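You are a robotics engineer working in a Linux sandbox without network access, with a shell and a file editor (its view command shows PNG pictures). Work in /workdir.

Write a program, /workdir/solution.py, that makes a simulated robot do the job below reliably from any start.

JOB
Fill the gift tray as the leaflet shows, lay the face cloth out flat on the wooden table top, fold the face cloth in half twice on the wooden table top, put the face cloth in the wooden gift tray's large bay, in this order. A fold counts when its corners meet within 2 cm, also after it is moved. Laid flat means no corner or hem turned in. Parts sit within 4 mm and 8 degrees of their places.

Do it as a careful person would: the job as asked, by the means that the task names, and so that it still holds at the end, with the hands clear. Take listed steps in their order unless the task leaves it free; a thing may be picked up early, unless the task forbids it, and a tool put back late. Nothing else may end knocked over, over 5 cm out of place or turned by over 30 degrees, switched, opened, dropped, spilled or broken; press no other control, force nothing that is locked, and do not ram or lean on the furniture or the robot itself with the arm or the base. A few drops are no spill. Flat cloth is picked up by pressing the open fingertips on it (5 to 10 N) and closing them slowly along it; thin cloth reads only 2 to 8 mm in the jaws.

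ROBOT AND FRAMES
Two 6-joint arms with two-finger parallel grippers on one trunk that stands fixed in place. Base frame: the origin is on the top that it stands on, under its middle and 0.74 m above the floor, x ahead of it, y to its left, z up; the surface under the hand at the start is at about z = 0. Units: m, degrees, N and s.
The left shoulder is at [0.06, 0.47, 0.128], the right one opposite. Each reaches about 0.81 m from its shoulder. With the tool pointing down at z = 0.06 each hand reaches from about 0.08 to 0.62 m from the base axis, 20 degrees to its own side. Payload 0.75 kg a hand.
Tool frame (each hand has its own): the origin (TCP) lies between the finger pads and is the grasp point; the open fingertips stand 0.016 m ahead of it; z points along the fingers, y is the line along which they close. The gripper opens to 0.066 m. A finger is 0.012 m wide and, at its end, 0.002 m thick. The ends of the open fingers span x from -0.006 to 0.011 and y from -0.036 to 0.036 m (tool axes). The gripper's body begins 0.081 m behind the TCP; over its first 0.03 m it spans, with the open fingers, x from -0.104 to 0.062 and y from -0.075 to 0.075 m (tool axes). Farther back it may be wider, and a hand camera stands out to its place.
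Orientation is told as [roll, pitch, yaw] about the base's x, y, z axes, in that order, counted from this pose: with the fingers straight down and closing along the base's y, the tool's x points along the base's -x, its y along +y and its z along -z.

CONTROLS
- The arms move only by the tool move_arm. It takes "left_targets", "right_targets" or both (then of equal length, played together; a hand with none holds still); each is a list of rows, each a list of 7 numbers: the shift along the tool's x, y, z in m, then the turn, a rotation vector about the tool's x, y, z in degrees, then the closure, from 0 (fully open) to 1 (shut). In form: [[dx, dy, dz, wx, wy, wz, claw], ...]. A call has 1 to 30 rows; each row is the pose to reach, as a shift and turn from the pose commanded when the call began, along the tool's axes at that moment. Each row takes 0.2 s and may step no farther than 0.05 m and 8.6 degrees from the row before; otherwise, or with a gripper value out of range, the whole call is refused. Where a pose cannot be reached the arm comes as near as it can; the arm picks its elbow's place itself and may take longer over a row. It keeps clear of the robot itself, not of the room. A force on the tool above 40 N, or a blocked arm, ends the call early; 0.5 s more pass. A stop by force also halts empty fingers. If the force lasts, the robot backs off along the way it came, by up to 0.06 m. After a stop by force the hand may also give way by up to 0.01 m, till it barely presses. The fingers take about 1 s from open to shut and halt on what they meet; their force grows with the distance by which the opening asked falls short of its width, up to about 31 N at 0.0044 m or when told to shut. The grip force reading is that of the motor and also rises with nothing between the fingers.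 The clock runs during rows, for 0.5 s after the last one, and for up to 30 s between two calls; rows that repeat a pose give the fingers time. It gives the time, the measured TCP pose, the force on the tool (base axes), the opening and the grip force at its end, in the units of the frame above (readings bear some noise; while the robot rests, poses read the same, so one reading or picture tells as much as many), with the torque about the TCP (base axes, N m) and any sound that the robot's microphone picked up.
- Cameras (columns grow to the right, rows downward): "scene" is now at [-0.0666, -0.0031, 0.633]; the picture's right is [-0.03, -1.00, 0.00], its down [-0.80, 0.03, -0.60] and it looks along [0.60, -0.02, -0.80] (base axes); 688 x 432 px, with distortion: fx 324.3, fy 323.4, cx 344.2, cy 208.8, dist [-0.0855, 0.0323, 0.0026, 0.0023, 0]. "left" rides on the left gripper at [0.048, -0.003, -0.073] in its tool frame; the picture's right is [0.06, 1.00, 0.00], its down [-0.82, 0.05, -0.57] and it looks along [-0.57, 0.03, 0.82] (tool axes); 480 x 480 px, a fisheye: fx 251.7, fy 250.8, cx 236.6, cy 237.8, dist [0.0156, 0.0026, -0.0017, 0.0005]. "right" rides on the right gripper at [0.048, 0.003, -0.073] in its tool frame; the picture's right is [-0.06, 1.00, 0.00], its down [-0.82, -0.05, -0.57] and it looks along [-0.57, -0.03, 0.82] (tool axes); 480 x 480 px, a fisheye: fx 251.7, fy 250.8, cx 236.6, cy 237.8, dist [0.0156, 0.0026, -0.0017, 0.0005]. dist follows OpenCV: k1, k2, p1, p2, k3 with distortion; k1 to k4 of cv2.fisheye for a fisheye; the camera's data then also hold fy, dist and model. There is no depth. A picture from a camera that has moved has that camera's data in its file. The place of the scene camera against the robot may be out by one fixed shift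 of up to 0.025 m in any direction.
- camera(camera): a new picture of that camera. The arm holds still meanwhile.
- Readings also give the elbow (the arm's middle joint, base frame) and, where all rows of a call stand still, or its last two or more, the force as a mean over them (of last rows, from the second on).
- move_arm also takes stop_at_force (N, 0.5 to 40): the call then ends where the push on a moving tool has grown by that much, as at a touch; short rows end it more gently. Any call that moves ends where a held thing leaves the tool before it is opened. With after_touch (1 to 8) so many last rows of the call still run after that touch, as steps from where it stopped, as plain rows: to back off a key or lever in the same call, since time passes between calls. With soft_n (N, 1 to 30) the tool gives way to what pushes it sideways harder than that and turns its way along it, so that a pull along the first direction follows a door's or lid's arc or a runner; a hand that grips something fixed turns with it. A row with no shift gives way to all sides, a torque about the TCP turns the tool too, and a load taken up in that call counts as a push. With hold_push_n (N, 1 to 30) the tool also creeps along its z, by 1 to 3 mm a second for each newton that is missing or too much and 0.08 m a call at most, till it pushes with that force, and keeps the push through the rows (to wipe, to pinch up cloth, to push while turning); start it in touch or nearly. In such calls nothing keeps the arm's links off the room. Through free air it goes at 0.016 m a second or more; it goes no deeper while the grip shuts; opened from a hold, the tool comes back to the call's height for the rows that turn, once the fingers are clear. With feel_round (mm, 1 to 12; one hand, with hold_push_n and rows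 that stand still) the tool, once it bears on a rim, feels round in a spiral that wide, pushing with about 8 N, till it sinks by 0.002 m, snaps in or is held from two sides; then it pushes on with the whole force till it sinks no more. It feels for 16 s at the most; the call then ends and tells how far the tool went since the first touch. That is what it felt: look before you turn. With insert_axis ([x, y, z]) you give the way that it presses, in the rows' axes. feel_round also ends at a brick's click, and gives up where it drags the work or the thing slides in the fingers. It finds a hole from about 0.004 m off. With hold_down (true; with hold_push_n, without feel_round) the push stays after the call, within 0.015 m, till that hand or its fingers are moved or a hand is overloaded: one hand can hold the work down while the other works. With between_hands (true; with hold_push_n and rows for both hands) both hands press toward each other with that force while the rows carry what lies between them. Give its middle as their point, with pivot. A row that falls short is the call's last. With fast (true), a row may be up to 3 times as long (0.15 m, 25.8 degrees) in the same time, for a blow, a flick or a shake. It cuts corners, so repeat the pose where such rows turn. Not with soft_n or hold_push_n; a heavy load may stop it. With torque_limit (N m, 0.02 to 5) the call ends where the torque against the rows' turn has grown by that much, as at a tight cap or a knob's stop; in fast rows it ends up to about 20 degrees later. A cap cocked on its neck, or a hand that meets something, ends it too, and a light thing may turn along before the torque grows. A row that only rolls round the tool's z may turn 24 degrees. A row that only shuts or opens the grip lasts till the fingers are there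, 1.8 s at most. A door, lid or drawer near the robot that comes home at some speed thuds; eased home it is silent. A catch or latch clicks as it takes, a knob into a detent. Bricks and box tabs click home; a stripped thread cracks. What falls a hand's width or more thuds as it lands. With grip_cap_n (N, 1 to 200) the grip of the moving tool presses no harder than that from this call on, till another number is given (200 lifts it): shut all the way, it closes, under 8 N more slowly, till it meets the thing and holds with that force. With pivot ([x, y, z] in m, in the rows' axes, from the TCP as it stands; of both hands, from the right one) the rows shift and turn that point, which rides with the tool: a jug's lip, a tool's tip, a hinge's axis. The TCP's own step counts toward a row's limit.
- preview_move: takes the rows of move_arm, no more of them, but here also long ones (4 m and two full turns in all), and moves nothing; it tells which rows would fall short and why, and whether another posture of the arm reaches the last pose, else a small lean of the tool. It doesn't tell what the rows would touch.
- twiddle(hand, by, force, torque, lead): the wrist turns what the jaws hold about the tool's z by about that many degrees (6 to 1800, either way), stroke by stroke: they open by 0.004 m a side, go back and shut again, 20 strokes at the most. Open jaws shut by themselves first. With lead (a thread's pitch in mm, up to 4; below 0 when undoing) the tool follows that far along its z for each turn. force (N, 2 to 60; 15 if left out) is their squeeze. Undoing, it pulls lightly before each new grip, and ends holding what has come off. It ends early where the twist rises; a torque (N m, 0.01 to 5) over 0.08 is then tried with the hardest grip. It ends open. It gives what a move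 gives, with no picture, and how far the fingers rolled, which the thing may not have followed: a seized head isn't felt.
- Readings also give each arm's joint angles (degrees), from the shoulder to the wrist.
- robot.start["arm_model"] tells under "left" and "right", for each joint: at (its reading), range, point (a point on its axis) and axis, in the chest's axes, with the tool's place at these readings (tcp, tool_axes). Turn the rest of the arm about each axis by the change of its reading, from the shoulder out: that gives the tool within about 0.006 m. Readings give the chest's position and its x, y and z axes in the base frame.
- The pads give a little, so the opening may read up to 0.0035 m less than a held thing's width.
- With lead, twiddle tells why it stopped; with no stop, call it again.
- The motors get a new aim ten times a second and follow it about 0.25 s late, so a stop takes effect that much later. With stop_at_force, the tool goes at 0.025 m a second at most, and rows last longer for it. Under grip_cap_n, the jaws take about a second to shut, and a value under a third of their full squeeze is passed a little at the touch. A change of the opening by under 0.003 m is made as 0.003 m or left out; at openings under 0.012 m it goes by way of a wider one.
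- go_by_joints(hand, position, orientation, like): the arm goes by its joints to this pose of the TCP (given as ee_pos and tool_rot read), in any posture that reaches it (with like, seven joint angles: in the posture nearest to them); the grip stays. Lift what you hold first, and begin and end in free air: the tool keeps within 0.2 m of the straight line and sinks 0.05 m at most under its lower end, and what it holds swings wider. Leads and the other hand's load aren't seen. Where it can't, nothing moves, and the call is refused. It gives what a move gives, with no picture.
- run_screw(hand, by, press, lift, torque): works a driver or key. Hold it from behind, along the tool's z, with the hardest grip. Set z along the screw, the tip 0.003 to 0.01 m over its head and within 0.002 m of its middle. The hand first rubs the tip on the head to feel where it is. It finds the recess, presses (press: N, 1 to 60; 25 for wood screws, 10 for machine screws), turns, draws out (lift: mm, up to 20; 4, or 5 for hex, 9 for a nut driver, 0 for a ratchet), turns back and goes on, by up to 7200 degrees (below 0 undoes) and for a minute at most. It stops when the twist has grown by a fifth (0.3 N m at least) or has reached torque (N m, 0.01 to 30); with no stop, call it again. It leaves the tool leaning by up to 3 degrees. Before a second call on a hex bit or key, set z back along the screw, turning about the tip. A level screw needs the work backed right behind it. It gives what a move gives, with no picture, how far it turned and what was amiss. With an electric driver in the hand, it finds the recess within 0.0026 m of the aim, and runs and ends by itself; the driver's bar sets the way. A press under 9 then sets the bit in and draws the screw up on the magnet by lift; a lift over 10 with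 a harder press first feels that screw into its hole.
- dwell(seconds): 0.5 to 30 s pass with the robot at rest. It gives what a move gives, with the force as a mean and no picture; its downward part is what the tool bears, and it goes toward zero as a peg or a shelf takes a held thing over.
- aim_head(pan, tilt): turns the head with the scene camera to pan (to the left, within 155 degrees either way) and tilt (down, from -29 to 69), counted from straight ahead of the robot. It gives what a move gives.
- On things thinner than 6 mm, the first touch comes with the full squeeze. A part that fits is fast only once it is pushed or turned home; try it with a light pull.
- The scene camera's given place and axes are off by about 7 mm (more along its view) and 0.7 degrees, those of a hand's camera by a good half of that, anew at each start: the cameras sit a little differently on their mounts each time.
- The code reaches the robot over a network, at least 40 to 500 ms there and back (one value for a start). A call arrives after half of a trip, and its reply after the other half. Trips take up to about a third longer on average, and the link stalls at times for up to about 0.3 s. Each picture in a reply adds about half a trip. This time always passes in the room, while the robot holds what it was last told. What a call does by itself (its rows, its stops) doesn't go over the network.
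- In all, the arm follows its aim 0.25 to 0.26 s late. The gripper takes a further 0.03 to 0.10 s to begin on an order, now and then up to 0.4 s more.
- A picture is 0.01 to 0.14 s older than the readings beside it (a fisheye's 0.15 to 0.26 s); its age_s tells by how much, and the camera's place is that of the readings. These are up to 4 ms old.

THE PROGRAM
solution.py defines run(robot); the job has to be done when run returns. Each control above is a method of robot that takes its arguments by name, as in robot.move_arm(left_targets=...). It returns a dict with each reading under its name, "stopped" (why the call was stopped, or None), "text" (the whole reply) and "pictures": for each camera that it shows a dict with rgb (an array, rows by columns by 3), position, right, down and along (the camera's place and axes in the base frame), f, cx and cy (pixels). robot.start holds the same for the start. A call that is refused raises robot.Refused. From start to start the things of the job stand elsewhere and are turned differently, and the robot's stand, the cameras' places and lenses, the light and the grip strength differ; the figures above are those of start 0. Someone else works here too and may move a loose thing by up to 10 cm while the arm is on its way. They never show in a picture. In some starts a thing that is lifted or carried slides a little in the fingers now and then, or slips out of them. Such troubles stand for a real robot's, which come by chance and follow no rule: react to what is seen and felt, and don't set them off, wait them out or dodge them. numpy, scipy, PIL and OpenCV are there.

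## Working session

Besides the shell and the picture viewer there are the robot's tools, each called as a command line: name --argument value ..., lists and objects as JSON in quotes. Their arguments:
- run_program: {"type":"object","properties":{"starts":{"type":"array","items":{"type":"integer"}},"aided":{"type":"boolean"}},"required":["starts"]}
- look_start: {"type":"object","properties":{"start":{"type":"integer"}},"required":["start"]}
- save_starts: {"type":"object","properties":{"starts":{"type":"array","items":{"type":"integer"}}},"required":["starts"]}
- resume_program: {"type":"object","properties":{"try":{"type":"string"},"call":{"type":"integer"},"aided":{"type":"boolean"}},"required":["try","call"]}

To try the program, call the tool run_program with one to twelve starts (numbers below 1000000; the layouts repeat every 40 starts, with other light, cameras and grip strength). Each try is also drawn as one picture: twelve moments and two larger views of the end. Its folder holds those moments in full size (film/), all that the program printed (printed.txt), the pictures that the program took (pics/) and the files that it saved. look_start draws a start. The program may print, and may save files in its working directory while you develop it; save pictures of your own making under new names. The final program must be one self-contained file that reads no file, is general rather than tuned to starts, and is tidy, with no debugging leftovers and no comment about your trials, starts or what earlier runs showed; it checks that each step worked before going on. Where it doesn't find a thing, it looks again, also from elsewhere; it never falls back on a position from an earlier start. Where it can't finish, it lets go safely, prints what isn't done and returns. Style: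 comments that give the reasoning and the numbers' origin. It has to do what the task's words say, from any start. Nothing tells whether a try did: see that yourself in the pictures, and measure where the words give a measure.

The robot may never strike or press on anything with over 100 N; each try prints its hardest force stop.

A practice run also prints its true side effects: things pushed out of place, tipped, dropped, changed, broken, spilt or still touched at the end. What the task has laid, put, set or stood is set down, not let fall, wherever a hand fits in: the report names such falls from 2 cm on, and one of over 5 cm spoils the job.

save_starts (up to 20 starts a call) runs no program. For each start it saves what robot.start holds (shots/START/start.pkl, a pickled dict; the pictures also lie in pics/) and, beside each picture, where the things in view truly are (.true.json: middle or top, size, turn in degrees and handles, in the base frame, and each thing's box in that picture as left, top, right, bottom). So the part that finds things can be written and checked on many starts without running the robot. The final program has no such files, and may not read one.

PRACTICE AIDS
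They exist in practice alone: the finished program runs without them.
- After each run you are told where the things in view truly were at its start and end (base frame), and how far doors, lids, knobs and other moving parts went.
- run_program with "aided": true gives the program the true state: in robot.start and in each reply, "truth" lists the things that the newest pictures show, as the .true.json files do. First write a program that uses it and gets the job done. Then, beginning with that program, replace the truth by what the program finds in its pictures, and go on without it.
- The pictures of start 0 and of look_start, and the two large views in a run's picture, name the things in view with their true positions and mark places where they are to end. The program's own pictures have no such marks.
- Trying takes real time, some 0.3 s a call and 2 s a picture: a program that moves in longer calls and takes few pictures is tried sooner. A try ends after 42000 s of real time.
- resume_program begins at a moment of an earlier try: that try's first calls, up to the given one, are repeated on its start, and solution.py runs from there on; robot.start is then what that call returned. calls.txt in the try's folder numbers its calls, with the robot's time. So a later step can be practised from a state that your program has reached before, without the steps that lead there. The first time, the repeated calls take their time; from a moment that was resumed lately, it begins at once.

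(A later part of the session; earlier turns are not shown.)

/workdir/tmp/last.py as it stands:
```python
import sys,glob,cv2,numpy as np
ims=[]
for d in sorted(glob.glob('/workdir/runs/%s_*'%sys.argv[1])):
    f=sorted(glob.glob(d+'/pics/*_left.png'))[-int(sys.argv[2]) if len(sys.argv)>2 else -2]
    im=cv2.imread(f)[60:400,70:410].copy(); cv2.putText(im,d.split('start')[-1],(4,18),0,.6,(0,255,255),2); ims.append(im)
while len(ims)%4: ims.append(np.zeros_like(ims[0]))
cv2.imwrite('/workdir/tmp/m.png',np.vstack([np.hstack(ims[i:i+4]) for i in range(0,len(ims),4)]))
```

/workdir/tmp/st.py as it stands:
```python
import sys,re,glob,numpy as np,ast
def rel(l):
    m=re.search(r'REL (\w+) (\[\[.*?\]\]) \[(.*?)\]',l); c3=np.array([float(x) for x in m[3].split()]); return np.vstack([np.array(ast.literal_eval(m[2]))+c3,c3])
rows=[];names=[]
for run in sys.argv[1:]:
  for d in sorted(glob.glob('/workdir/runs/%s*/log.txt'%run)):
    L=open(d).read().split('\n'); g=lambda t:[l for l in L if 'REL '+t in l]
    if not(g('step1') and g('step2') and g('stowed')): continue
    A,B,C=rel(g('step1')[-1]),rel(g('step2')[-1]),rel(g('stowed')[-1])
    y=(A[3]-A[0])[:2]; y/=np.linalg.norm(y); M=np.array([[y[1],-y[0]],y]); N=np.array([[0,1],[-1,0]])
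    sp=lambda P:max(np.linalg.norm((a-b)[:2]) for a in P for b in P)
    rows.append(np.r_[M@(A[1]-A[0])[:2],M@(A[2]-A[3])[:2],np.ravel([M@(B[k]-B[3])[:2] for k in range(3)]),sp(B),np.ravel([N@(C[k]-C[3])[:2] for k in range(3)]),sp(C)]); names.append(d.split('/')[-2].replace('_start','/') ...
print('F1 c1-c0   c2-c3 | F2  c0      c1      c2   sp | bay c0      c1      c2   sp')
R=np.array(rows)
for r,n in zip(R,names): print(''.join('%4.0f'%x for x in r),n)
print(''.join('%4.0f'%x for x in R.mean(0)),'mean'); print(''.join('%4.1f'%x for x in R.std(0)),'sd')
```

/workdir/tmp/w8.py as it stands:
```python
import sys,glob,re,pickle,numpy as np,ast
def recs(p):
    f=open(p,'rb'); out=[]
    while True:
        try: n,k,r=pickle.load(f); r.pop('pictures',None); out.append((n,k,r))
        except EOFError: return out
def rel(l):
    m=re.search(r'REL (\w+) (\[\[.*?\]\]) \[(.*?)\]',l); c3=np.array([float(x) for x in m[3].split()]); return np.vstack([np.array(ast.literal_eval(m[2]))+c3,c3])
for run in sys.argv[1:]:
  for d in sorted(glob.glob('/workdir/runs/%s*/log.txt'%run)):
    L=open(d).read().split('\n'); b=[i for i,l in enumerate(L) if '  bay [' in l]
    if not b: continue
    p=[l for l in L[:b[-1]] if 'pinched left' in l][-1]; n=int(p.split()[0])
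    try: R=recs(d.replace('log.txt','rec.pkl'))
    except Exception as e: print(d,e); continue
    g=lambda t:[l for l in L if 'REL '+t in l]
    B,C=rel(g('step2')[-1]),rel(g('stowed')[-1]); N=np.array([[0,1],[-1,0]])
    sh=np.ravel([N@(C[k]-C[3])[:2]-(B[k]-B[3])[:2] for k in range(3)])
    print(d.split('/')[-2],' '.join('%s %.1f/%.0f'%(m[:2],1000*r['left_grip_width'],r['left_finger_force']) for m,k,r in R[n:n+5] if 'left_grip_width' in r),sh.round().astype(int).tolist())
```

run_program --starts '[176,184,185,186,187,188,189,190,191,192,193,194]' --aided true

```text
start 176: the program ran to its end; ended at 370 s after 295 calls; force stops 0; side effects: none; picture: runs/121_start176/film.png
truly, at the start (base frame, m): wooden gift tray middle [0.316, 0.44, 0.018], turned -90.0 degrees; slatted soap dish middle [0.486, 0.535, 0.024], turned -90.0 degrees; blossom bath soap middle [0.486, 0.445, 0.021], turned -90.0 degrees; hand balm tin middle [0.48, 0.326, 0.025], turned -63.0 degrees; face cloth middle [0.385, -0.354, 0.007], its own corners [[0.389, -0.405, 0.008], [0.574, -0.442, 0.024], [0.296, -0.355, 0.008], [0.222, -0.236, 0.003]], 62% lying open; wooden table top top [0.346, 0.12, 0.0], turned -90.0 degrees; wooden gift tray's large bay top [0.316, 0.487, 0.006], turned -90.0 degrees; gift board middle [0.486, 0.45, 0.004], turned -90.0 degrees; bath gift leaflet middle [0.636, 0.55, 0.133], turned -90.0 degrees
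truly, at the end (base frame, m): wooden gift tray middle [0.316, 0.441, 0.018], turned -90.0 degrees; slatted soap dish middle [0.352, 0.342, 0.022], turned -89.0 degrees; blossom bath soap middle [0.353, 0.342, 0.045], turned -90.0 degrees; hand balm tin middle [0.26, 0.34, 0.023], turned -50.0 degrees; face cloth middle [0.32, 0.49, 0.019], its own corners [[0.251, 0.423, 0.032], [0.239, 0.424, 0.024], [0.24, 0.425, 0.016], [0.249, 0.424, 0.009]], 27% lying open; wooden table top top [0.346, 0.12, 0.0], turned -90.0 degrees; wooden gift tray's large bay top [0.316, 0.488, 0.006], turned -90.0 degrees; microwave door middle [0.346, -0.804, 0.311], turned to 0.0 degrees (shut 0.0, open 100.0); gift board middle [0.486, 0.45, 0.004], turned -90.0 degrees; bath gift leaflet middle [0.636, 0.55, 0.133], turned -90.0 degrees; top left sink unit drawer middle [0.375, -0.891, 0.047], slid to 0.0 (shut 0.0, open 0.475)
truly, parts that move: microwave door turns from 0 (shut) to 100 (open) degrees: 0 at the start, 0 to 0 on the way, 0 at the end; top left sink unit drawer slides from 0 (shut) to 475 (open) mm: 0 at the start, 0 to 0 on the way, 0 at the end
The gift tray is filled, with the folded face cloth in its large bay.

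start 184: the program ran to its end; ended at 404 s after 248 calls; force stops 0; side effects: none; picture: runs/121_start184/film.png
truly, at the start (base frame, m): wooden gift tray middle [0.31, 0.444, 0.018], turned -91.0 degrees; slatted soap dish middle [0.486, 0.535, 0.024], turned -90.0 degrees; blossom bath soap middle [0.486, 0.445, 0.021], turned -90.0 degrees; hand balm tin middle [0.487, 0.377, 0.025], turned 139.0 degrees; face cloth middle [0.459, -0.385, 0.007], its own corners [[0.447, -0.435, 0.008], [0.611, -0.529, 0.024], [0.374, -0.358, 0.008], [0.342, -0.222, 0.003]], 62% lying open; wooden table top top [0.346, 0.12, 0.0], turned -90.0 degrees; wooden gift tray's large bay top [0.31, 0.491, 0.006], turned -91.0 degrees; gift board middle [0.486, 0.45, 0.004], turned -90.0 degrees; bath gift leaflet middle [0.648, 0.551, 0.133], turned -91.0 degrees
truly, at the end (base frame, m): wooden gift tray middle [0.309, 0.444, 0.018], turned -91.0 degrees; slatted soap dish middle [0.343, 0.344, 0.022], turned -91.0 degrees; blossom bath soap middle [0.343, 0.344, 0.045], turned -91.0 degrees; hand balm tin middle [0.251, 0.345, 0.023], turned 140.0 degrees; face cloth middle [0.311, 0.499, 0.019], its own corners [[0.245, 0.425, 0.033], [0.23, 0.437, 0.021], [0.23, 0.436, 0.015], [0.24, 0.434, 0.009]], 27% lying open; wooden table top top [0.346, 0.12, 0.0], turned -90.0 degrees; wooden gift tray's large bay top [0.31, 0.491, 0.006], turned -91.0 degrees; microwave door middle [0.346, -0.804, 0.311], turned to 0.0 degrees (shut 0.0, open 100.0); gift board middle [0.486, 0.45, 0.004], turned -90.0 degrees; microwave turntable middle [0.512, -0.812, 0.219], turned to 0.0 degrees (shut 0.0, open 90.0); bath gift leaflet middle [0.648, 0.551, 0.133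], turned -91.0 degrees; top left sink unit drawer middle [0.375, -0.891, 0.047], slid to 0.0 (shut 0.0, open 0.475)
truly, parts that move: microwave door turns from 0 (shut) to 100 (open) degrees: 0 at the start, 0 to 0 on the way, 0 at the end; top left sink unit drawer slides from 0 (shut) to 475 (open) mm: 0 at the start, 0 to 0 on the way, 0 at the end; microwave turntable turns from 0 (shut) to 90 (open) degrees: 0 at the start, 0 to 0 on the way, 0 at the end
The gift tray is filled, with the folded face cloth in its large bay.

start 185: the program ran to its end; ended at 431 s after 320 calls; force stops 0; side effects: none; picture: runs/121_start185/film.png
truly, at the start (base frame, m): wooden gift tray middle [0.316, 0.39, 0.018], turned -90.0 degrees; slatted soap dish middle [0.486, 0.485, 0.024], turned -90.0 degrees; blossom bath soap middle [0.486, 0.395, 0.021], turned -90.0 degrees; hand balm tin middle [0.486, 0.31, 0.025], turned -90.0 degrees; face cloth middle [0.46, -0.435, 0.007], its own corners [[0.451, -0.487, 0.008], [0.621, -0.57, 0.024], [0.374, -0.414, 0.008], [0.333, -0.28, 0.003]], 62% lying open; wooden table top top [0.346, 0.07, 0.0], turned -90.0 degrees; wooden gift tray's large bay top [0.316, 0.437, 0.006], turned -90.0 degrees; gift board middle [0.486, 0.4, 0.004], turned -90.0 degrees
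truly, at the end (base frame, m): wooden gift tray middle [0.317, 0.389, 0.018], turned -90.0 degrees; slatted soap dish middle [0.353, 0.288, 0.022], turned -90.0 degrees; blossom bath soap middle [0.352, 0.29, 0.045], turned -90.0 degrees; hand balm tin middle [0.26, 0.288, 0.023], turned -82.0 degrees; face cloth middle [0.316, 0.441, 0.019], its own corners [[0.243, 0.381, 0.035], [0.231, 0.388, 0.021], [0.229, 0.384, 0.016], [0.242, 0.379, 0.009]], 27% lying open; wooden table top top [0.346, 0.07, 0.0], turned -90.0 degrees; wooden gift tray's large bay top [0.317, 0.436, 0.006], turned -90.0 degrees; microwave door middle [0.346, -0.854, 0.311], turned to 0.0 degrees (shut 0.0, open 100.0); gift board middle [0.486, 0.4, 0.004], turned -90.0 degrees; bath gift leaflet middle [0.639, 0.486, 0.133], turned -91.0 degrees
truly, parts that move: microwave door turns from 0 (shut) to 100 (open) degrees: 0 at the start, 0 to 0 on the way, 0 at the end; microwave turntable turns from 0 (shut) to 90 (open) degrees: 0 at the start, 0 to 0 on the way, 0 at the end
The gift tray is filled, with the folded face cloth in its large bay.

start 186: the program ran to its end; ended at 465 s after 262 calls; force stops 0; side effects: none; picture: runs/121_start186/film.png
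truly, at the start (base frame, m): wooden gift tray middle [0.316, 0.34, 0.018], turned -90.0 degrees; slatted soap dish middle [0.486, 0.435, 0.024], turned -90.0 degrees; blossom bath soap middle [0.486, 0.345, 0.021], turned -90.0 degrees; hand balm tin middle [0.434, 0.561, 0.017], turned -109.0 degrees; face cloth middle [0.471, -0.47, 0.007], its own corners [[0.464, -0.521, 0.008], [0.639, -0.595, 0.024], [0.384, -0.453, 0.008], [0.335, -0.322, 0.003]], 62% lying open; wooden table top top [0.346, 0.02, 0.0], turned -90.0 degrees; wooden gift tray's large bay top [0.316, 0.387, 0.006], turned -90.0 degrees; gift board middle [0.486, 0.35, 0.004], turned -90.0 degrees; bath gift leaflet middle [0.648, 0.448, 0.133], turned -90.0 degrees
truly, at the end (base frame, m): wooden gift tray middle [0.316, 0.34, 0.018], turned -90.0 degrees; slatted soap dish middle [0.351, 0.24, 0.022], turned -90.0 degrees; blossom bath soap middle [0.351, 0.241, 0.045], turned -90.0 degrees; hand balm tin middle [0.259, 0.239, 0.023], turned -110.0 degrees; face cloth middle [0.319, 0.385, 0.02], its own corners [[0.248, 0.322, 0.03], [0.236, 0.326, 0.021], [0.236, 0.319, 0.016], [0.25, 0.319, 0.009]], 26% lying open; wooden table top top [0.346, 0.02, 0.0], turned -90.0 degrees; wooden gift tray's large bay top [0.316, 0.387, 0.006], turned -90.0 degrees; gift board middle [0.486, 0.35, 0.004], turned -90.0 degrees; microwave door middle [0.346, -0.904, 0.311], turned to 0.0 degrees (shut 0.0, open 100.0); bath gift leaflet middle [0.648, 0.448, 0.133], turned -90.0 degrees
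truly, parts that move: microwave door turns from 0 (shut) to 100 (open) degrees: 0 at the start, 0 to 0 on the way, 0 at the end
The gift tray is filled, with the folded face cloth in its large bay.

start 187: the program ran to its end; ended at 497 s after 313 calls; force stops 0; side effects: none; picture: runs/121_start187/film.png
truly, at the start (base frame, m): wooden gift tray middle [0.316, 0.44, 0.018], turned -90.0 degrees; slatted soap dish middle [0.486, 0.535, 0.024], turned -90.0 degrees; blossom bath soap middle [0.475, 0.454, 0.021], turned -163.0 degrees; hand balm tin middle [0.363, 0.171, 0.017], turned -132.0 degrees; face cloth middle [0.496, -0.347, 0.007], its own corners [[0.489, -0.398, 0.008], [0.663, -0.473, 0.024], [0.409, -0.33, 0.008], [0.361, -0.198, 0.003]], 62% lying open; wooden table top top [0.346, 0.12, 0.0], turned -90.0 degrees; wooden gift tray's large bay top [0.316, 0.487, 0.006], turned -90.0 degrees; gift board middle [0.486, 0.45, 0.004], turned -90.0 degrees; bath gift leaflet middle [0.636, 0.556, 0.133], turned -90.0 degrees
truly, at the end (base frame, m): wooden gift tray middle [0.314, 0.442, 0.018], turned -90.0 degrees; slatted soap dish middle [0.348, 0.342, 0.022], turned -90.0 degrees; blossom bath soap middle [0.347, 0.342, 0.045], turned -90.0 degrees; hand balm tin middle [0.257, 0.343, 0.023], turned -117.0 degrees; face cloth middle [0.319, 0.486, 0.019], its own corners [[0.247, 0.431, 0.032], [0.231, 0.44, 0.022], [0.231, 0.435, 0.017], [0.233, 0.425, 0.009]], 27% lying open; wooden table top top [0.346, 0.12, 0.0], turned -90.0 degrees; wooden gift tray's large bay top [0.314, 0.489, 0.006], turned -90.0 degrees; microwave door middle [0.346, -0.804, 0.311], turned to 0.0 degrees (shut 0.0, open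 100.0); gift board middle [0.486, 0.45, 0.004], turned -90.0 degrees; microwave turntable middle [0.511, -0.812, 0.219], turned to 0.0 degrees (shut 0.0, open 90.0); bath gift leaflet middle [0.636, 0.556, 0.133], turned -90.0 degrees; top left sink unit drawer middle [0.375, -0.891, 0.047], slid to 0.0 (shut 0.0, open 0.475)
truly, parts that move: microwave door turns from 0 (shut) to 100 (open) degrees: 0 at the start, 0 to 0 on the way, 0 at the end; top left sink unit drawer slides from 0 (shut) to 475 (open) mm: 0 at the start, 0 to 0 on the way, 0 at the end; microwave turntable turns from 0 (shut) to 90 (open) degrees: 0 at the start, 0 to 0 on the way, 0 at the end
The gift tray is filled, with the folded face cloth in its large bay.

start 188: the program ran to its end; ended at 357 s after 263 calls; force stops 0; side effects: none; picture: runs/121_start188/film.png
truly, at the start (base frame, m): wooden gift tray middle [0.316, 0.44, 0.018], turned -90.0 degrees; slatted soap dish middle [0.486, 0.535, 0.024], turned -90.0 degrees; blossom bath soap middle [0.486, 0.445, 0.021], turned -90.0 degrees; hand balm tin middle [0.486, 0.36, 0.025], turned -90.0 degrees; face cloth middle [0.427, -0.33, 0.007], its own corners [[0.411, -0.379, 0.008], [0.569, -0.484, 0.024], [0.345, -0.298, 0.008], [0.321, -0.159, 0.003]], 62% lying open; wooden table top top [0.346, 0.12, 0.0], turned -90.0 degrees; wooden gift tray's large bay top [0.316, 0.487, 0.006], turned -90.0 degrees; gift board middle [0.486, 0.45, 0.004], turned -90.0 degrees
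truly, at the end (base frame, m): wooden gift tray middle [0.316, 0.44, 0.018], turned -90.0 degrees; slatted soap dish middle [0.353, 0.34, 0.022], turned -91.0 degrees; blossom bath soap middle [0.351, 0.34, 0.045], turned -90.0 degrees; hand balm tin middle [0.261, 0.34, 0.023], turned -89.0 degrees; face cloth middle [0.322, 0.497, 0.019], its own corners [[0.257, 0.423, 0.031], [0.242, 0.43, 0.023], [0.243, 0.432, 0.015], [0.257, 0.43, 0.009]], 27% lying open; wooden table top top [0.346, 0.12, 0.0], turned -90.0 degrees; wooden gift tray's large bay top [0.316, 0.487, 0.006], turned -90.0 degrees; microwave door middle [0.346, -0.804, 0.311], turned to 0.0 degrees (shut 0.0, open 100.0); gift board middle [0.486, 0.45, 0.004], turned -90.0 degrees; microwave turntable middle [0.511, -0.812, 0.219], turned to 0.0 degrees (shut 0.0, open 90.0); bath gift leaflet middle [0.636, 0.55, 0.133], turned -90.0 degrees; top left sink unit drawer middle [0.375, -0.891, 0.047], slid to 0.0 (shut 0.0, open 0.475)
truly, parts that move: microwave door turns from 0 (shut) to 100 (open) degrees: 0 at the start, 0 to 0 on the way, 0 at the end; top left sink unit drawer slides from 0 (shut) to 475 (open) mm: 0 at the start, 0 to 0 on the way, 0 at the end; microwave turntable turns from 0 (shut) to 90 (open) degrees: 0 at the start, 0 to 0 on the way, 0 at the end
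The gift tray is filled, with the folded face cloth in its large bay.

start 189: the program ran to its end; ended at 347 s after 266 calls; force stops 0; side effects: none; picture: runs/121_start189/film.png
truly, at the start (base frame, m): wooden gift tray middle [0.316, 0.44, 0.018], turned -90.0 degrees; slatted soap dish middle [0.486, 0.535, 0.024], turned -90.0 degrees; blossom bath soap middle [0.486, 0.445, 0.021], turned -90.0 degrees; hand balm tin middle [0.49, 0.328, 0.025], turned -98.0 degrees; face cloth middle [0.423, -0.361, 0.007], its own corners [[0.422, -0.413, 0.008], [0.603, -0.468, 0.024], [0.334, -0.355, 0.008], [0.272, -0.229, 0.003]], 62% lying open; wooden table top top [0.346, 0.12, 0.0], turned -90.0 degrees; wooden gift tray's large bay top [0.316, 0.487, 0.006], turned -90.0 degrees; gift board middle [0.486, 0.45, 0.004], turned -90.0 degrees; bath gift leaflet middle [0.636, 0.55, 0.133], turned -90.0 degrees
truly, at the end (base frame, m): wooden gift tray middle [0.315, 0.44, 0.018], turned -90.0 degrees; slatted soap dish middle [0.352, 0.34, 0.022], turned -90.0 degrees; blossom bath soap middle [0.35, 0.341, 0.045], turned -90.0 degrees; hand balm tin middle [0.259, 0.339, 0.023], turned -94.0 degrees; face cloth middle [0.316, 0.483, 0.019], its own corners [[0.245, 0.417, 0.034], [0.234, 0.422, 0.024], [0.234, 0.418, 0.016], [0.245, 0.416, 0.009]], 26% lying open; wooden table top top [0.346, 0.12, 0.0], turned -90.0 degrees; wooden gift tray's large bay top [0.315, 0.487, 0.006], turned -90.0 degrees; microwave door middle [0.346, -0.804, 0.311], turned to 0.0 degrees (shut 0.0, open 100.0); gift board middle [0.486, 0.45, 0.004], turned -90.0 degrees; microwave turntable middle [0.512, -0.812, 0.219], turned to 0.0 degrees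 (shut 0.0, open 90.0); bath gift leaflet middle [0.636, 0.55, 0.133], turned -90.0 degrees
truly, parts that move: microwave door turns from 0 (shut) to 100 (open) degrees: 0 at the start, 0 to 0 on the way, 0 at the end; top left sink unit drawer slides from 0 (shut) to 475 (open) mm: 0 at the start, 0 to 0 on the way, 0 at the end; microwave turntable turns from 0 (shut) to 90 (open) degrees: 0 at the start, 0 to 0 on the way, 0 at the end
The gift tray is filled, with the folded face cloth in its large bay.

start 190: the program ran to its end; ended at 380 s after 267 calls; force stops 0; side effects: none; picture: runs/121_start190/film.png
truly, at the start (base frame, m): wooden gift tray middle [0.316, 0.44, 0.018], turned -90.0 degrees; slatted soap dish middle [0.486, 0.535, 0.024], turned -90.0 degrees; blossom bath soap middle [0.486, 0.445, 0.021], turned -90.0 degrees; hand balm tin middle [0.478, 0.381, 0.025], turned 85.0 degrees; face cloth middle [0.398, -0.354, 0.007], its own corners [[0.372, -0.4, 0.008], [0.506, -0.533, 0.024], [0.323, -0.306, 0.008], [0.328, -0.166, 0.003]], 62% lying open; wooden table top top [0.346, 0.12, 0.0], turned -90.0 degrees; wooden gift tray's large bay top [0.316, 0.487, 0.006], turned -90.0 degrees; gift board middle [0.486, 0.45, 0.004], turned -90.0 degrees; bath gift leaflet middle [0.643, 0.546, 0.133], turned -91.0 degrees
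truly, at the end (base frame, m): wooden gift tray middle [0.315, 0.44, 0.018], turned -90.0 degrees; slatted soap dish middle [0.35, 0.34, 0.022], turned -90.0 degrees; blossom bath soap middle [0.35, 0.34, 0.045], turned -90.0 degrees; hand balm tin middle [0.259, 0.341, 0.023], turned 96.0 degrees; face cloth middle [0.316, 0.49, 0.019], its own corners [[0.241, 0.429, 0.032], [0.23, 0.435, 0.021], [0.229, 0.433, 0.015], [0.242, 0.429, 0.009]], 27% lying open; wooden table top top [0.346, 0.12, 0.0], turned -90.0 degrees; wooden gift tray's large bay top [0.315, 0.487, 0.006], turned -90.0 degrees; microwave door middle [0.346, -0.804, 0.311], turned to 0.0 degrees (shut 0.0, open 100.0); gift board middle [0.486, 0.45, 0.004], turned -90.0 degrees; bath gift leaflet middle [0.643, 0.546, 0.133], turned -91.0 degrees; top left sink unit drawer middle [0.375, -0.891, 0.047], slid to 0.0 (shut 0.0, open 0.475)
truly, parts that move: microwave door turns from 0 (shut) to 100 (open) degrees: 0 at the start, 0 to 0 on the way, 0 at the end; top left sink unit drawer slides from 0 (shut) to 475 (open) mm: 0 at the start, 0 to 0 on the way, 0 at the end
The gift tray is filled, with the folded face cloth in its large bay.

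start 191: the program ran to its end; ended at 412 s after 255 calls; force stops 0; side effects: none; picture: runs/121_start191/film.png
truly, at the start (base frame, m): wooden gift tray middle [0.31, 0.438, 0.018], turned -91.0 degrees; slatted soap dish middle [0.486, 0.535, 0.024], turned -90.0 degrees; blossom bath soap middle [0.485, 0.409, 0.021], turned 80.0 degrees; hand balm tin middle [0.467, 0.294, 0.021], turned -165.0 degrees; face cloth middle [0.471, -0.375, 0.007], its own corners [[0.458, -0.426, 0.008], [0.622, -0.521, 0.024], [0.387, -0.348, 0.008], [0.355, -0.211, 0.003]], 62% lying open; wooden table top top [0.346, 0.12, 0.0], turned -90.0 degrees; wooden gift tray's large bay top [0.311, 0.485, 0.006], turned -91.0 degrees; gift board middle [0.486, 0.45, 0.004], turned -90.0 degrees; bath gift leaflet middle [0.636, 0.55, 0.133], turned -90.0 degrees
truly, at the end (base frame, m): wooden gift tray middle [0.31, 0.437, 0.018], turned -91.0 degrees; slatted soap dish middle [0.344, 0.336, 0.022], turned -91.0 degrees; blossom bath soap middle [0.343, 0.337, 0.045], turned 89.0 degrees; hand balm tin middle [0.252, 0.338, 0.023], turned -155.0 degrees; face cloth middle [0.315, 0.489, 0.019], its own corners [[0.242, 0.426, 0.033], [0.231, 0.435, 0.022], [0.228, 0.429, 0.016], [0.239, 0.429, 0.009]], 27% lying open; wooden table top top [0.346, 0.12, 0.0], turned -90.0 degrees; wooden gift tray's large bay top [0.311, 0.484, 0.006], turned -91.0 degrees; microwave door middle [0.346, -0.804, 0.311], turned to 0.0 degrees (shut 0.0, open 100.0); gift board middle [0.486, 0.45, 0.004], turned -90.0 degrees; bath gift leaflet middle [0.636, 0.55, 0.133], turned -90.0 degrees
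truly, parts that move: microwave door turns from 0 (shut) to 100 (open) degrees: 0 at the start, 0 to 0 on the way, 0 at the end; top left sink unit drawer slides from 0 (shut) to 475 (open) mm: 0 at the start, 0 to 0 on the way, 0 at the end
The gift tray is filled, with the folded face cloth in its large bay.

start 192: the program ran to its end; ended at 488 s after 279 calls; force stops 0; side effects: none; picture: runs/121_start192/film.png
truly, at the start (base frame, m): wooden gift tray middle [0.316, 0.44, 0.018], turned -90.0 degrees; slatted soap dish middle [0.486, 0.535, 0.024], turned -90.0 degrees; blossom bath soap middle [0.486, 0.445, 0.021], turned -90.0 degrees; hand balm tin middle [0.37, 0.216, 0.017], turned -141.0 degrees; face cloth middle [0.407, -0.337, 0.007], its own corners [[0.389, -0.385, 0.008], [0.541, -0.497, 0.024], [0.326, -0.3, 0.008], [0.309, -0.161, 0.003]], 62% lying open; wooden table top top [0.346, 0.12, 0.0], turned -90.0 degrees; wooden gift tray's large bay top [0.316, 0.487, 0.006], turned -90.0 degrees; gift board middle [0.486, 0.45, 0.004], turned -90.0 degrees; bath gift leaflet middle [0.636, 0.55, 0.133], turned -90.0 degrees
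truly, at the end (base frame, m): wooden gift tray middle [0.32, 0.44, 0.018], turned -90.0 degrees; slatted soap dish middle [0.356, 0.34, 0.022], turned -90.0 degrees; blossom bath soap middle [0.354, 0.341, 0.045], turned -89.0 degrees; hand balm tin middle [0.264, 0.34, 0.023], turned -122.0 degrees; face cloth middle [0.322, 0.493, 0.019], its own corners [[0.247, 0.432, 0.033], [0.236, 0.437, 0.021], [0.237, 0.436, 0.016], [0.248, 0.434, 0.009]], 27% lying open; wooden table top top [0.346, 0.12, 0.0], turned -90.0 degrees; wooden gift tray's large bay top [0.32, 0.487, 0.006], turned -90.0 degrees; microwave door middle [0.346, -0.804, 0.311], turned to 0.0 degrees (shut 0.0, open 100.0); gift board middle [0.486, 0.45, 0.004], turned -90.0 degrees; bath gift leaflet middle [0.636, 0.55, 0.133], turned -90.0 degrees; top left sink unit drawer middle [0.375, -0.891, 0.047], slid to 0.0 (shut 0.0, open 0.475)
truly, parts that move: microwave door turns from 0 (shut) to 100 (open) degrees: 0 at the start, 0 to 0 on the way, 0 at the end; top left sink unit drawer slides from 0 (shut) to 475 (open) mm: 0 at the start, 0 to 0 on the way, 0 at the end
The gift tray is filled, with the folded face cloth in its large bay.

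start 193: the program ran to its end; ended at 357 s after 245 calls; force stops 0; side effects: none; picture: runs/121_start193/film.png
truly, at the start (base frame, m): wooden gift tray middle [0.316, 0.34, 0.018], turned -90.0 degrees; slatted soap dish middle [0.486, 0.435, 0.024], turned -90.0 degrees; blossom bath soap middle [0.476, 0.332, 0.021], turned 104.0 degrees; hand balm tin middle [0.468, 0.232, 0.025], turned -146.0 degrees; face cloth middle [0.409, -0.477, 0.007], its own corners [[0.414, -0.529, 0.008], [0.6, -0.563, 0.024], [0.32, -0.48, 0.008], [0.244, -0.362, 0.003]], 62% lying open; wooden table top top [0.346, 0.02, 0.0], turned -90.0 degrees; wooden gift tray's large bay top [0.316, 0.387, 0.006], turned -90.0 degrees; gift board middle [0.486, 0.35, 0.004], turned -90.0 degrees
truly, at the end (base frame, m): wooden gift tray middle [0.316, 0.34, 0.018], turned -90.0 degrees; slatted soap dish middle [0.351, 0.24, 0.022], turned -90.0 degrees; blossom bath soap middle [0.35, 0.24, 0.045], turned 89.0 degrees; hand balm tin middle [0.261, 0.239, 0.023], turned -139.0 degrees; face cloth middle [0.318, 0.388, 0.019], its own corners [[0.245, 0.329, 0.034], [0.232, 0.334, 0.021], [0.231, 0.333, 0.015], [0.243, 0.327, 0.009]], 27% lying open; wooden table top top [0.346, 0.02, 0.0], turned -90.0 degrees; wooden gift tray's large bay top [0.316, 0.387, 0.006], turned -90.0 degrees; microwave door middle [0.346, -0.904, 0.311], turned to 0.0 degrees (shut 0.0, open 100.0); bath gift leaflet middle [0.636, 0.45, 0.133], turned -90.0 degrees; gift board middle [0.486, 0.35, 0.004], turned -90.0 degrees
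truly, parts that move: microwave door turns from 0 (shut) to 100 (open) degrees: 0 at the start, 0 to 0 on the way, 0 at the end
The gift tray is filled, with the folded face cloth in its large bay.

start 194: the program ran to its end; ended at 303 s after 232 calls; force stops 0; side effects: none; picture: runs/121_start194/film.png
truly, at the start (base frame, m): wooden gift tray middle [0.316, 0.44, 0.018], turned -90.0 degrees; slatted soap dish middle [0.486, 0.535, 0.024], turned -90.0 degrees; blossom bath soap middle [0.486, 0.445, 0.021], turned -90.0 degrees; hand balm tin middle [0.486, 0.36, 0.025], turned -90.0 degrees; face cloth middle [0.389, -0.367, 0.007], its own corners [[0.374, -0.417, 0.008], [0.534, -0.518, 0.024], [0.305, -0.337, 0.008], [0.279, -0.199, 0.003]], 62% lying open; wooden table top top [0.346, 0.12, 0.0], turned -90.0 degrees; wooden gift tray's large bay top [0.316, 0.487, 0.006], turned -90.0 degrees; gift board middle [0.486, 0.45, 0.004], turned -90.0 degrees; bath gift leaflet middle [0.636, 0.55, 0.133], turned -90.0 degrees
truly, at the end (base frame, m): wooden gift tray middle [0.315, 0.44, 0.018], turned -90.0 degrees; slatted soap dish middle [0.35, 0.341, 0.022], turned -90.0 degrees; blossom bath soap middle [0.35, 0.34, 0.045], turned -90.0 degrees; hand balm tin middle [0.258, 0.34, 0.023], turned -89.0 degrees; face cloth middle [0.318, 0.489, 0.019], its own corners [[0.25, 0.429, 0.03], [0.239, 0.427, 0.021], [0.235, 0.423, 0.015], [0.254, 0.412, 0.009]], 27% lying open; wooden table top top [0.346, 0.12, 0.0], turned -90.0 degrees; wooden gift tray's large bay top [0.315, 0.487, 0.006], turned -90.0 degrees; microwave door middle [0.346, -0.804, 0.311], turned to 0.0 degrees (shut 0.0, open 100.0); gift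 board middle [0.486, 0.45, 0.004], turned -90.0 degrees; bath gift leaflet middle [0.636, 0.55, 0.133], turned -90.0 degrees
truly, parts that move: microwave door turns from 0 (shut) to 100 (open) degrees: 0 at the start, 0 to 0 on the way, 0 at the end; top left sink unit drawer slides from 0 (shut) to 475 (open) mm: 0 at the start, 0 to 0 on the way, 0 at the end
The gift tray is filled, with the folded face cloth in its large bay.
```

```bash
cd /workdir; python3 tmp/st.py 121; python3 tmp/w8.py 121; for d in runs/121_*; do echo -n "$d "; grep -B8 '  bay ' $d/log.txt | grep -E 'landed left|pinched left|regrip' | cut -d' ' -f3- | tr '\n' ' ' | cut -c1-230; done; python3 tmp/last.py 121
```

```text
F1 c1-c0   c2-c3 | F2  c0      c1      c2   sp | bay c0      c1      c2   sp
  -3  10  -2   8  -0   2  -2  14  -5   9  14  -1  -2   0  10   1   9  12 121/176
   5  15   0   8  -4   5   2  14  -4   9  14  -9  -5   3  10   2  10  19 121/184
   3  17  -2  11   2   6   3  10  -4  10  11   2  -1   9  11   5  13  14 121/185
  -1  12  -1  11   5   7   3  15  -4  11  15   3   2   7  14   0  14  16 121/186
   7   8  -3   3  -8 -16  -3   1  -6   2  18   6 -14  15   2  10   2  18 121/187
  -3  10  -2   5  -4   2  -5  13  -7   6  14  -7   0   0  15   2  14  17 121/188
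  -5  13  -1  10   3   3   1  15  -3  10  15   1   0   6  11   2  11  13 121/189
  -1  12   0  10   2   2  -1  11  -3  11  11   0   1   6  12   4  13  14 121/190
  -1  11  -3   7  -1  -1  -2   9  -7   8  11  -3  -3   6   8   0  11  14 121/191
   0  12  -2   8  -1  -1  -2   7  -5   7   9  -2   1   3  12   2  11  12 121/192
   0  12  -2   9   3   1   0  11  -4   9  11   2  -2   7  11   6  12  15 121/193
   0  13  -2  10   2   3  -2  11  -4  11  12  17   4  15  15  11  19  22 121/194
   0  12  -2   8  -0   1  -1  11  -5   9  13   1  -2   6  11   4  12  15 mean
 3.4 2.3 1.0 2.3 3.6 5.6 2.5 3.8 1.5 2.5 2.5 6.3 4.4 4.7 3.4 3.5 3.8 2.9 sd
121_start176 mo 17.6/11 go 13.7/10 mo 11.9/12 mo 12.1/13 [-1, -4, 2, -4, 6, 0]
121_start184 mo 19.8/12 go 12.2/14 mo 12.0/12 mo 12.0/13 [-5, -10, 1, -4, 6, 1]
121_start185 mo 18.2/11 go 12.9/11 mo 11.9/13 mo 12.3/13 [0, -7, 6, 1, 9, 3]
121_start186 mo 19.6/9 go 14.0/9 mo 12.2/12 mo 12.4/13 [-2, -5, 4, -1, 4, 3]
121_start187 mo 21.5/9 go 15.9/8 mo 12.3/14 mo 12.6/15 [14, 2, 18, 1, 16, 0]
121_start188 mo 19.1/13 go 15.8/13 mo 12.6/13 mo 13.0/13 [-3, -2, 4, 2, 9, 7]
121_start189 mo 15.9/16 go 13.0/14 mo 11.4/16 mo 12.1/18 [-2, -3, 5, -4, 5, 1]
121_start190 mo 20.2/10 go 12.8/11 mo 11.7/13 mo 11.9/13 [-2, -1, 7, 1, 7, 2]
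121_start191 mo 19.0/12 go 12.7/12 mo 11.8/12 mo 12.0/14 [-2, -2, 8, -1, 7, 3]
121_start192 mo 19.3/9 go 13.1/10 mo 12.0/11 mo 12.0/12 [-1, 2, 5, 5, 7, 4]
121_start193 mo 20.0/12 go 12.8/13 mo 11.7/13 mo 11.8/13 [-1, -3, 7, 0, 10, 3]
121_start194 mo 21.1/12 go 16.9/11 mo 10.6/13 mo 10.8/14 [15, 1, 17, 4, 15, 8]
runs/121_start176 landed left [-0.2 -1.7 10.5] [-1.3, 1.3, 9.4] pinched left w 0.0176 [274.5 19.6 10.4] 11.4 
runs/121_start184 landed left [1.4 -2.3 7.3] [1.4, -0.9, 13.8] pinched left w 0.0198 [276.7 14.5 6.6] 11.7 
runs/121_start185 landed left [0.5 -3.7 8.4] [2.7, -3.0, 12.0] pinched left w 0.0182 [271.8 9.7 8.0] 10.9 
runs/121_start186 landed left [-1.3 -0.7 9.5] [-1.1, 2.3, 10.7] pinched left w 0.0196 [271.1 22.1 8.5] 9.3 
runs/121_start187 landed left [1.4 0.0 10.6] [-2.0, 3.4, 9.3] pinched left w 0.0215 [277.4 30.9 9.7] 9.2 
runs/121_start188 landed left [1.0 -1.6 9.9] [-0.9, 0.8, 11.8] pinched left w 0.0191 [285.3 18.4 9.9] 12.7 
runs/121_start189 landed left [1.7 -0.2 10.0] [-1.6, 2.9, 8.3] NOTE regrip slip [25.4] pinched left w 0.0159 [273.3 19.8 10.0] 15.8 
runs/121_start190 landed left [0.5 -1.3 9.2] [1.9, -1.3, 16.7] pinched left w 0.0202 [278.7 16.3 8.2] 10.0 
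runs/121_start191 landed left [1.3 -3.0 9.5] [2.0, -2.5, 16.6] pinched left w 0.0190 [287.0 23.9 9.4] 11.9 
runs/121_start192 landed left [1.8 -1.0 9.7] [1.2, -0.7, 13.1] pinched left w 0.0193 [275.4 20.3 10.2] 8.9 
runs/121_start193 landed left [2.2 -3.4 9.1] [0.5, -0.3, 14.4] pinched left w 0.0200 [278.1 15.5 8.4] 12.4 
runs/121_start194 landed left [1.3 -2.9 10.0] [2.5, -2.8, 13.1] pinched left w 0.0211 [276.3 19.0 9.1] 12.0 
```

View /workdir/tmp/m.png

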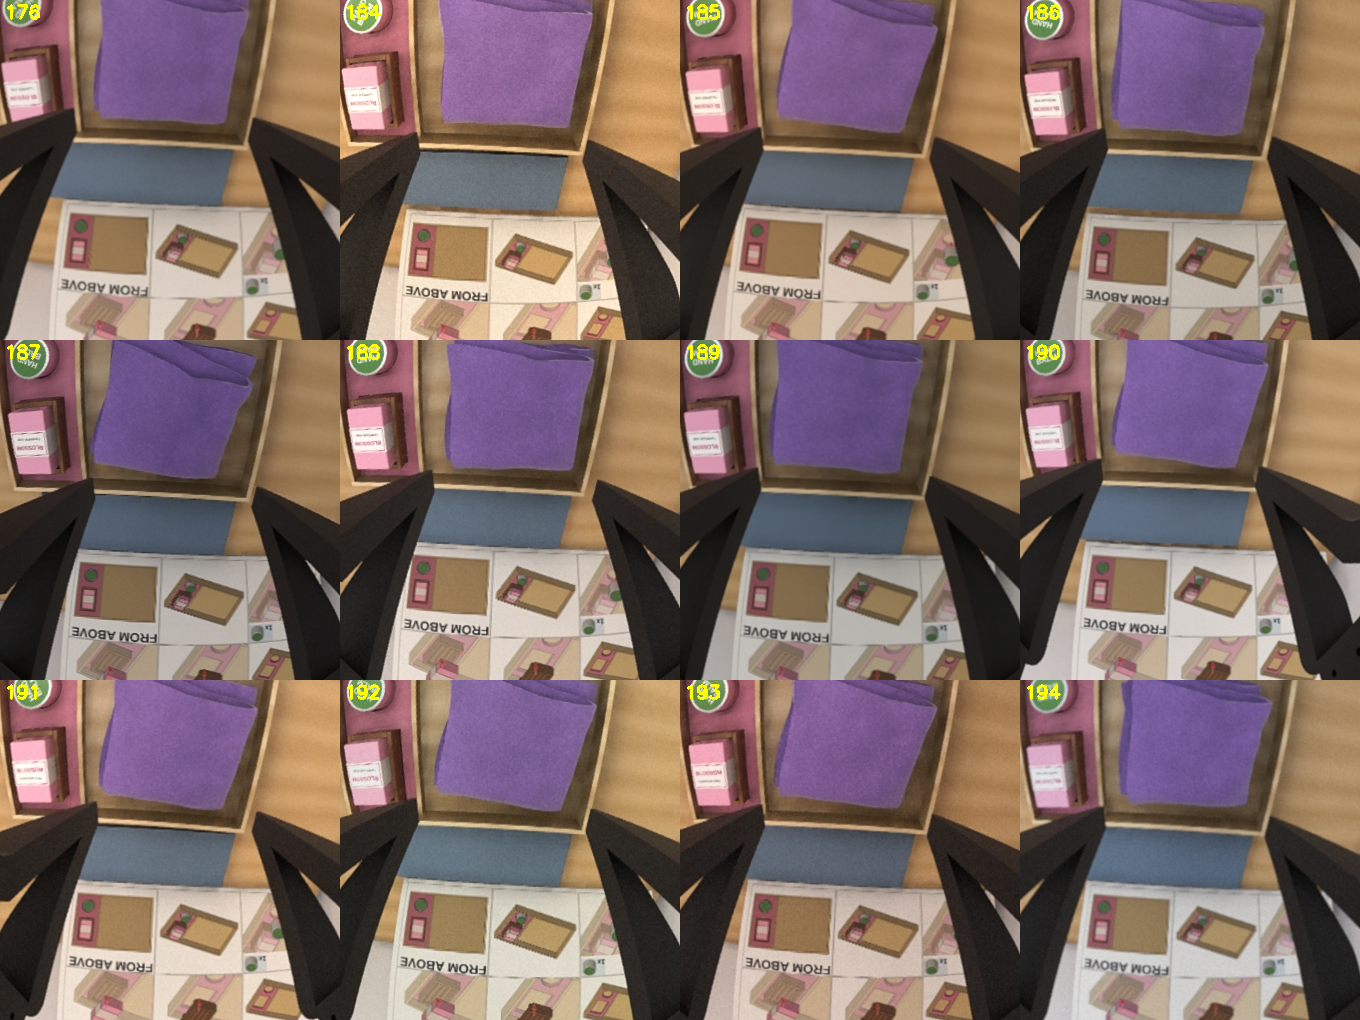

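```bash
cd /workdir; cat tmp/main_q.py; grep -n 'CHECKPOINT step2' runs/121_start194/log.txt runs/121_start187/log.txt; tail -42 runs/121_start194/log.txt | cut -c1-200
```

```text
def run(robot):
    import importlib, exp
    L=open('/workdir/tmp/queue.txt').read().strip().split('\n'); open('/workdir/tmp/queue.txt','w').write('\n'.join(L[1:])+'\n')
    log('EXP',L[0])
    try: eval(L[0],vars(exp),{'robot':robot})
    except (Trouble,robot.Refused) as t: log('GAVE UP',t)
runs/121_start194/log.txt:251:206 263.9 CHECKPOINT step2
runs/121_start187/log.txt:350:290 452.6 CHECKPOINT step2
204 263.1    r 17 aim [330.0 -520.0 260.0] err [0.5 -1.0 3.9](-0.2 0.2 0.2) w 0.0659 
205 263.9    r rejoin aim [330.0 -520.0 260.0] err [0.8 -0.5 4.2](-0.0 -0.0 -0.0) w 0.0659 
206 263.9   see over area 0.0211 c3[146.7 -136.7] c0[-1.0 4.0] c3[0.5 -146.5] | true [[167, 72, 23], [163, 80, 15], [161, 80, 9], [165, 69, 3]] 0.28
206 263.9   rectangle [148.6 145.4 145.2 143.8] stray [4.8 2.2 1.1 1.5] [166.4 72.4] 89
206 263.9 REL step2 [[2, 3, 20], [-2, 11, 12], [-4, 11, 6]] [165.0 69.0 3.0] max 12 top 0.043 0.28
206 263.9 CHECKPOINT step2
206 263.9   rolled 0.03
206 263.9    seek tray 0.71 [0.2 -0.1 -0.1](-0.0 0.1 0.0)
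207 268.2    l 16 aim [286.8 22.8 86.0] err [-2.3 -1.7 -0.1](0.1 0.4 -0.1) w 0.0659 
209 269.2   see left area 0.0148 c3[145.7 -141.8] c0[141.9 7.5] | true [[167, 72, 23], [163, 80, 15], [161, 80, 9], [165, 69, 3]] 0.28
209 269.2   agree 4.0
210 270.9    l 4 aim [286.6 22.8 38.5] err [0.4 -0.9 -3.9](0.1 0.2 0.3) w 0.0659 
211 271.7    l 1 aim [286.6 22.8 38.5] err [-1.0 2.6 -7.4](0.7 0.5 0.1) w 0.0659 
212 272.4    l 1 aim [286.6 22.8 38.5] err [-0.9 3.2 -7.3](0.9 0.5 -0.1) w 0.0659 
213 273.2    l 1 aim [286.6 22.8 38.5] err [-0.4 -0.7 -0.2](-0.1 0.2 -0.1) w 0.0659 
214 274.4    l 3 aim [286.6 22.8 22.5] err [1.0 -2.2 8.2](-0.9 -0.7 -0.0) w 0.0659 
215 275.9 landed left [1.3 -2.9 10.0] [2.5, -2.8, 13.1]
216 279.2 pinched left w 0.0211 [276.3 19.0 9.1] 12.0
217 280.0    l rejoin aim [280.2 16.6 36.7] err [1.4 0.8 1.1](0.0 -0.3 0.2) w 0.0169 
218 280.0    seek tray 0.38 [-0.0 0.0 0.0](0.0 0.0 -0.0)
219 286.8    l 30 aim [304.8 417.8 92.0] err [2.0 -0.7 6.5](0.1 -1.7 -0.6) w 0.0106 
220 289.2    l 9 aim [305.4 522.8 33.5] err [3.2 -1.4 6.3](0.5 -1.5 -0.3) w 0.0108 
220 289.2   bay [317.8 483.4] tips [306.5 517.2 24.2] w 0.0108
221 290.9    l 6 aim [305.4 530.8 35.5] err [1.9 0.7 5.3](0.4 -0.9 -0.0) w 0.0659 
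222 292.5    l 5 aim [305.4 530.8 95.5] err [-0.4 0.6 4.7](0.7 -1.1 -0.2) w 0.0659 
223 294.1    l 5 aim [325.8 483.4 220.0] err [-2.3 -0.8 4.2](0.1 -1.0 0.1) w 0.0659 
225 295.2    tray 0.70 580 [-0.1 -0.2 -0.4](0.2 -0.1 -0.0)
225 295.2   see bay area 0.0204 c0[136.9 125.5] c2[2.5 -3.1] | true [[250, 429, 30], [239, 427, 21], [235, 423, 15], [254, 412, 9]] 0.27
225 295.2 REL stowed [[-4, 17, 21], [-15, 15, 12], [-19, 11, 6]] [254.0 412.0 9.0] max 22 top 0.05 0.27
225 295.2 CHECKPOINT stowed
225 295.2   rectangle [144.9 151.1 143.8 134.9] stray [6.6 3.4 6.8 3.5] [255.3 563.6] 84
225 295.2   rolled 0.02
226 297.3    l 6 aim [341.8 336.2 160.0] err [-0.7 -1.9 -0.0](-0.1 0.2 0.4) w 0.0659 
228 298.4    tray 0.62 284 [0.1 0.1 0.5](-0.1 -0.2 0.0)
228 298.4    see tin 0.69 88 [-1.1 -1.2 -1.1](-2.5 1.8 -0.0) tilt 2.5
228 298.4 INSPECT tin [-1.1 -1.0 -1.3](-2.3 1.3 0.0)
228 298.4    see soap 1.00 104 [-0.9 0.4 1.7](0.4 0.8 0.1) tilt 0.7
228 298.4 INSPECT soap [-1.6 -0.3 2.7](-0.1 0.9 -0.0)
230 302.0    l 8 aim [310.0 600.0 240.0] err [0.4 0.6 -0.1](0.4 0.1 0.2) w 0.0659 
231 302.7    l rejoin aim [310.0 600.0 240.0] err [0.8 -0.0 0.1](-0.3 0.2 -0.4) w 0.0659 
232 302.7 REL end [[-4, 17, 21], [-15, 15, 12], [-19, 11, 6]] [254.0 412.0 9.0] max 22 top 0.05 0.27
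232 302.7 PARTS  dish [-1 -1.3 22] y0 t0 soap [-0 -1.3 45] y0 t0 tin [-0 -1 23] y1 t0
```

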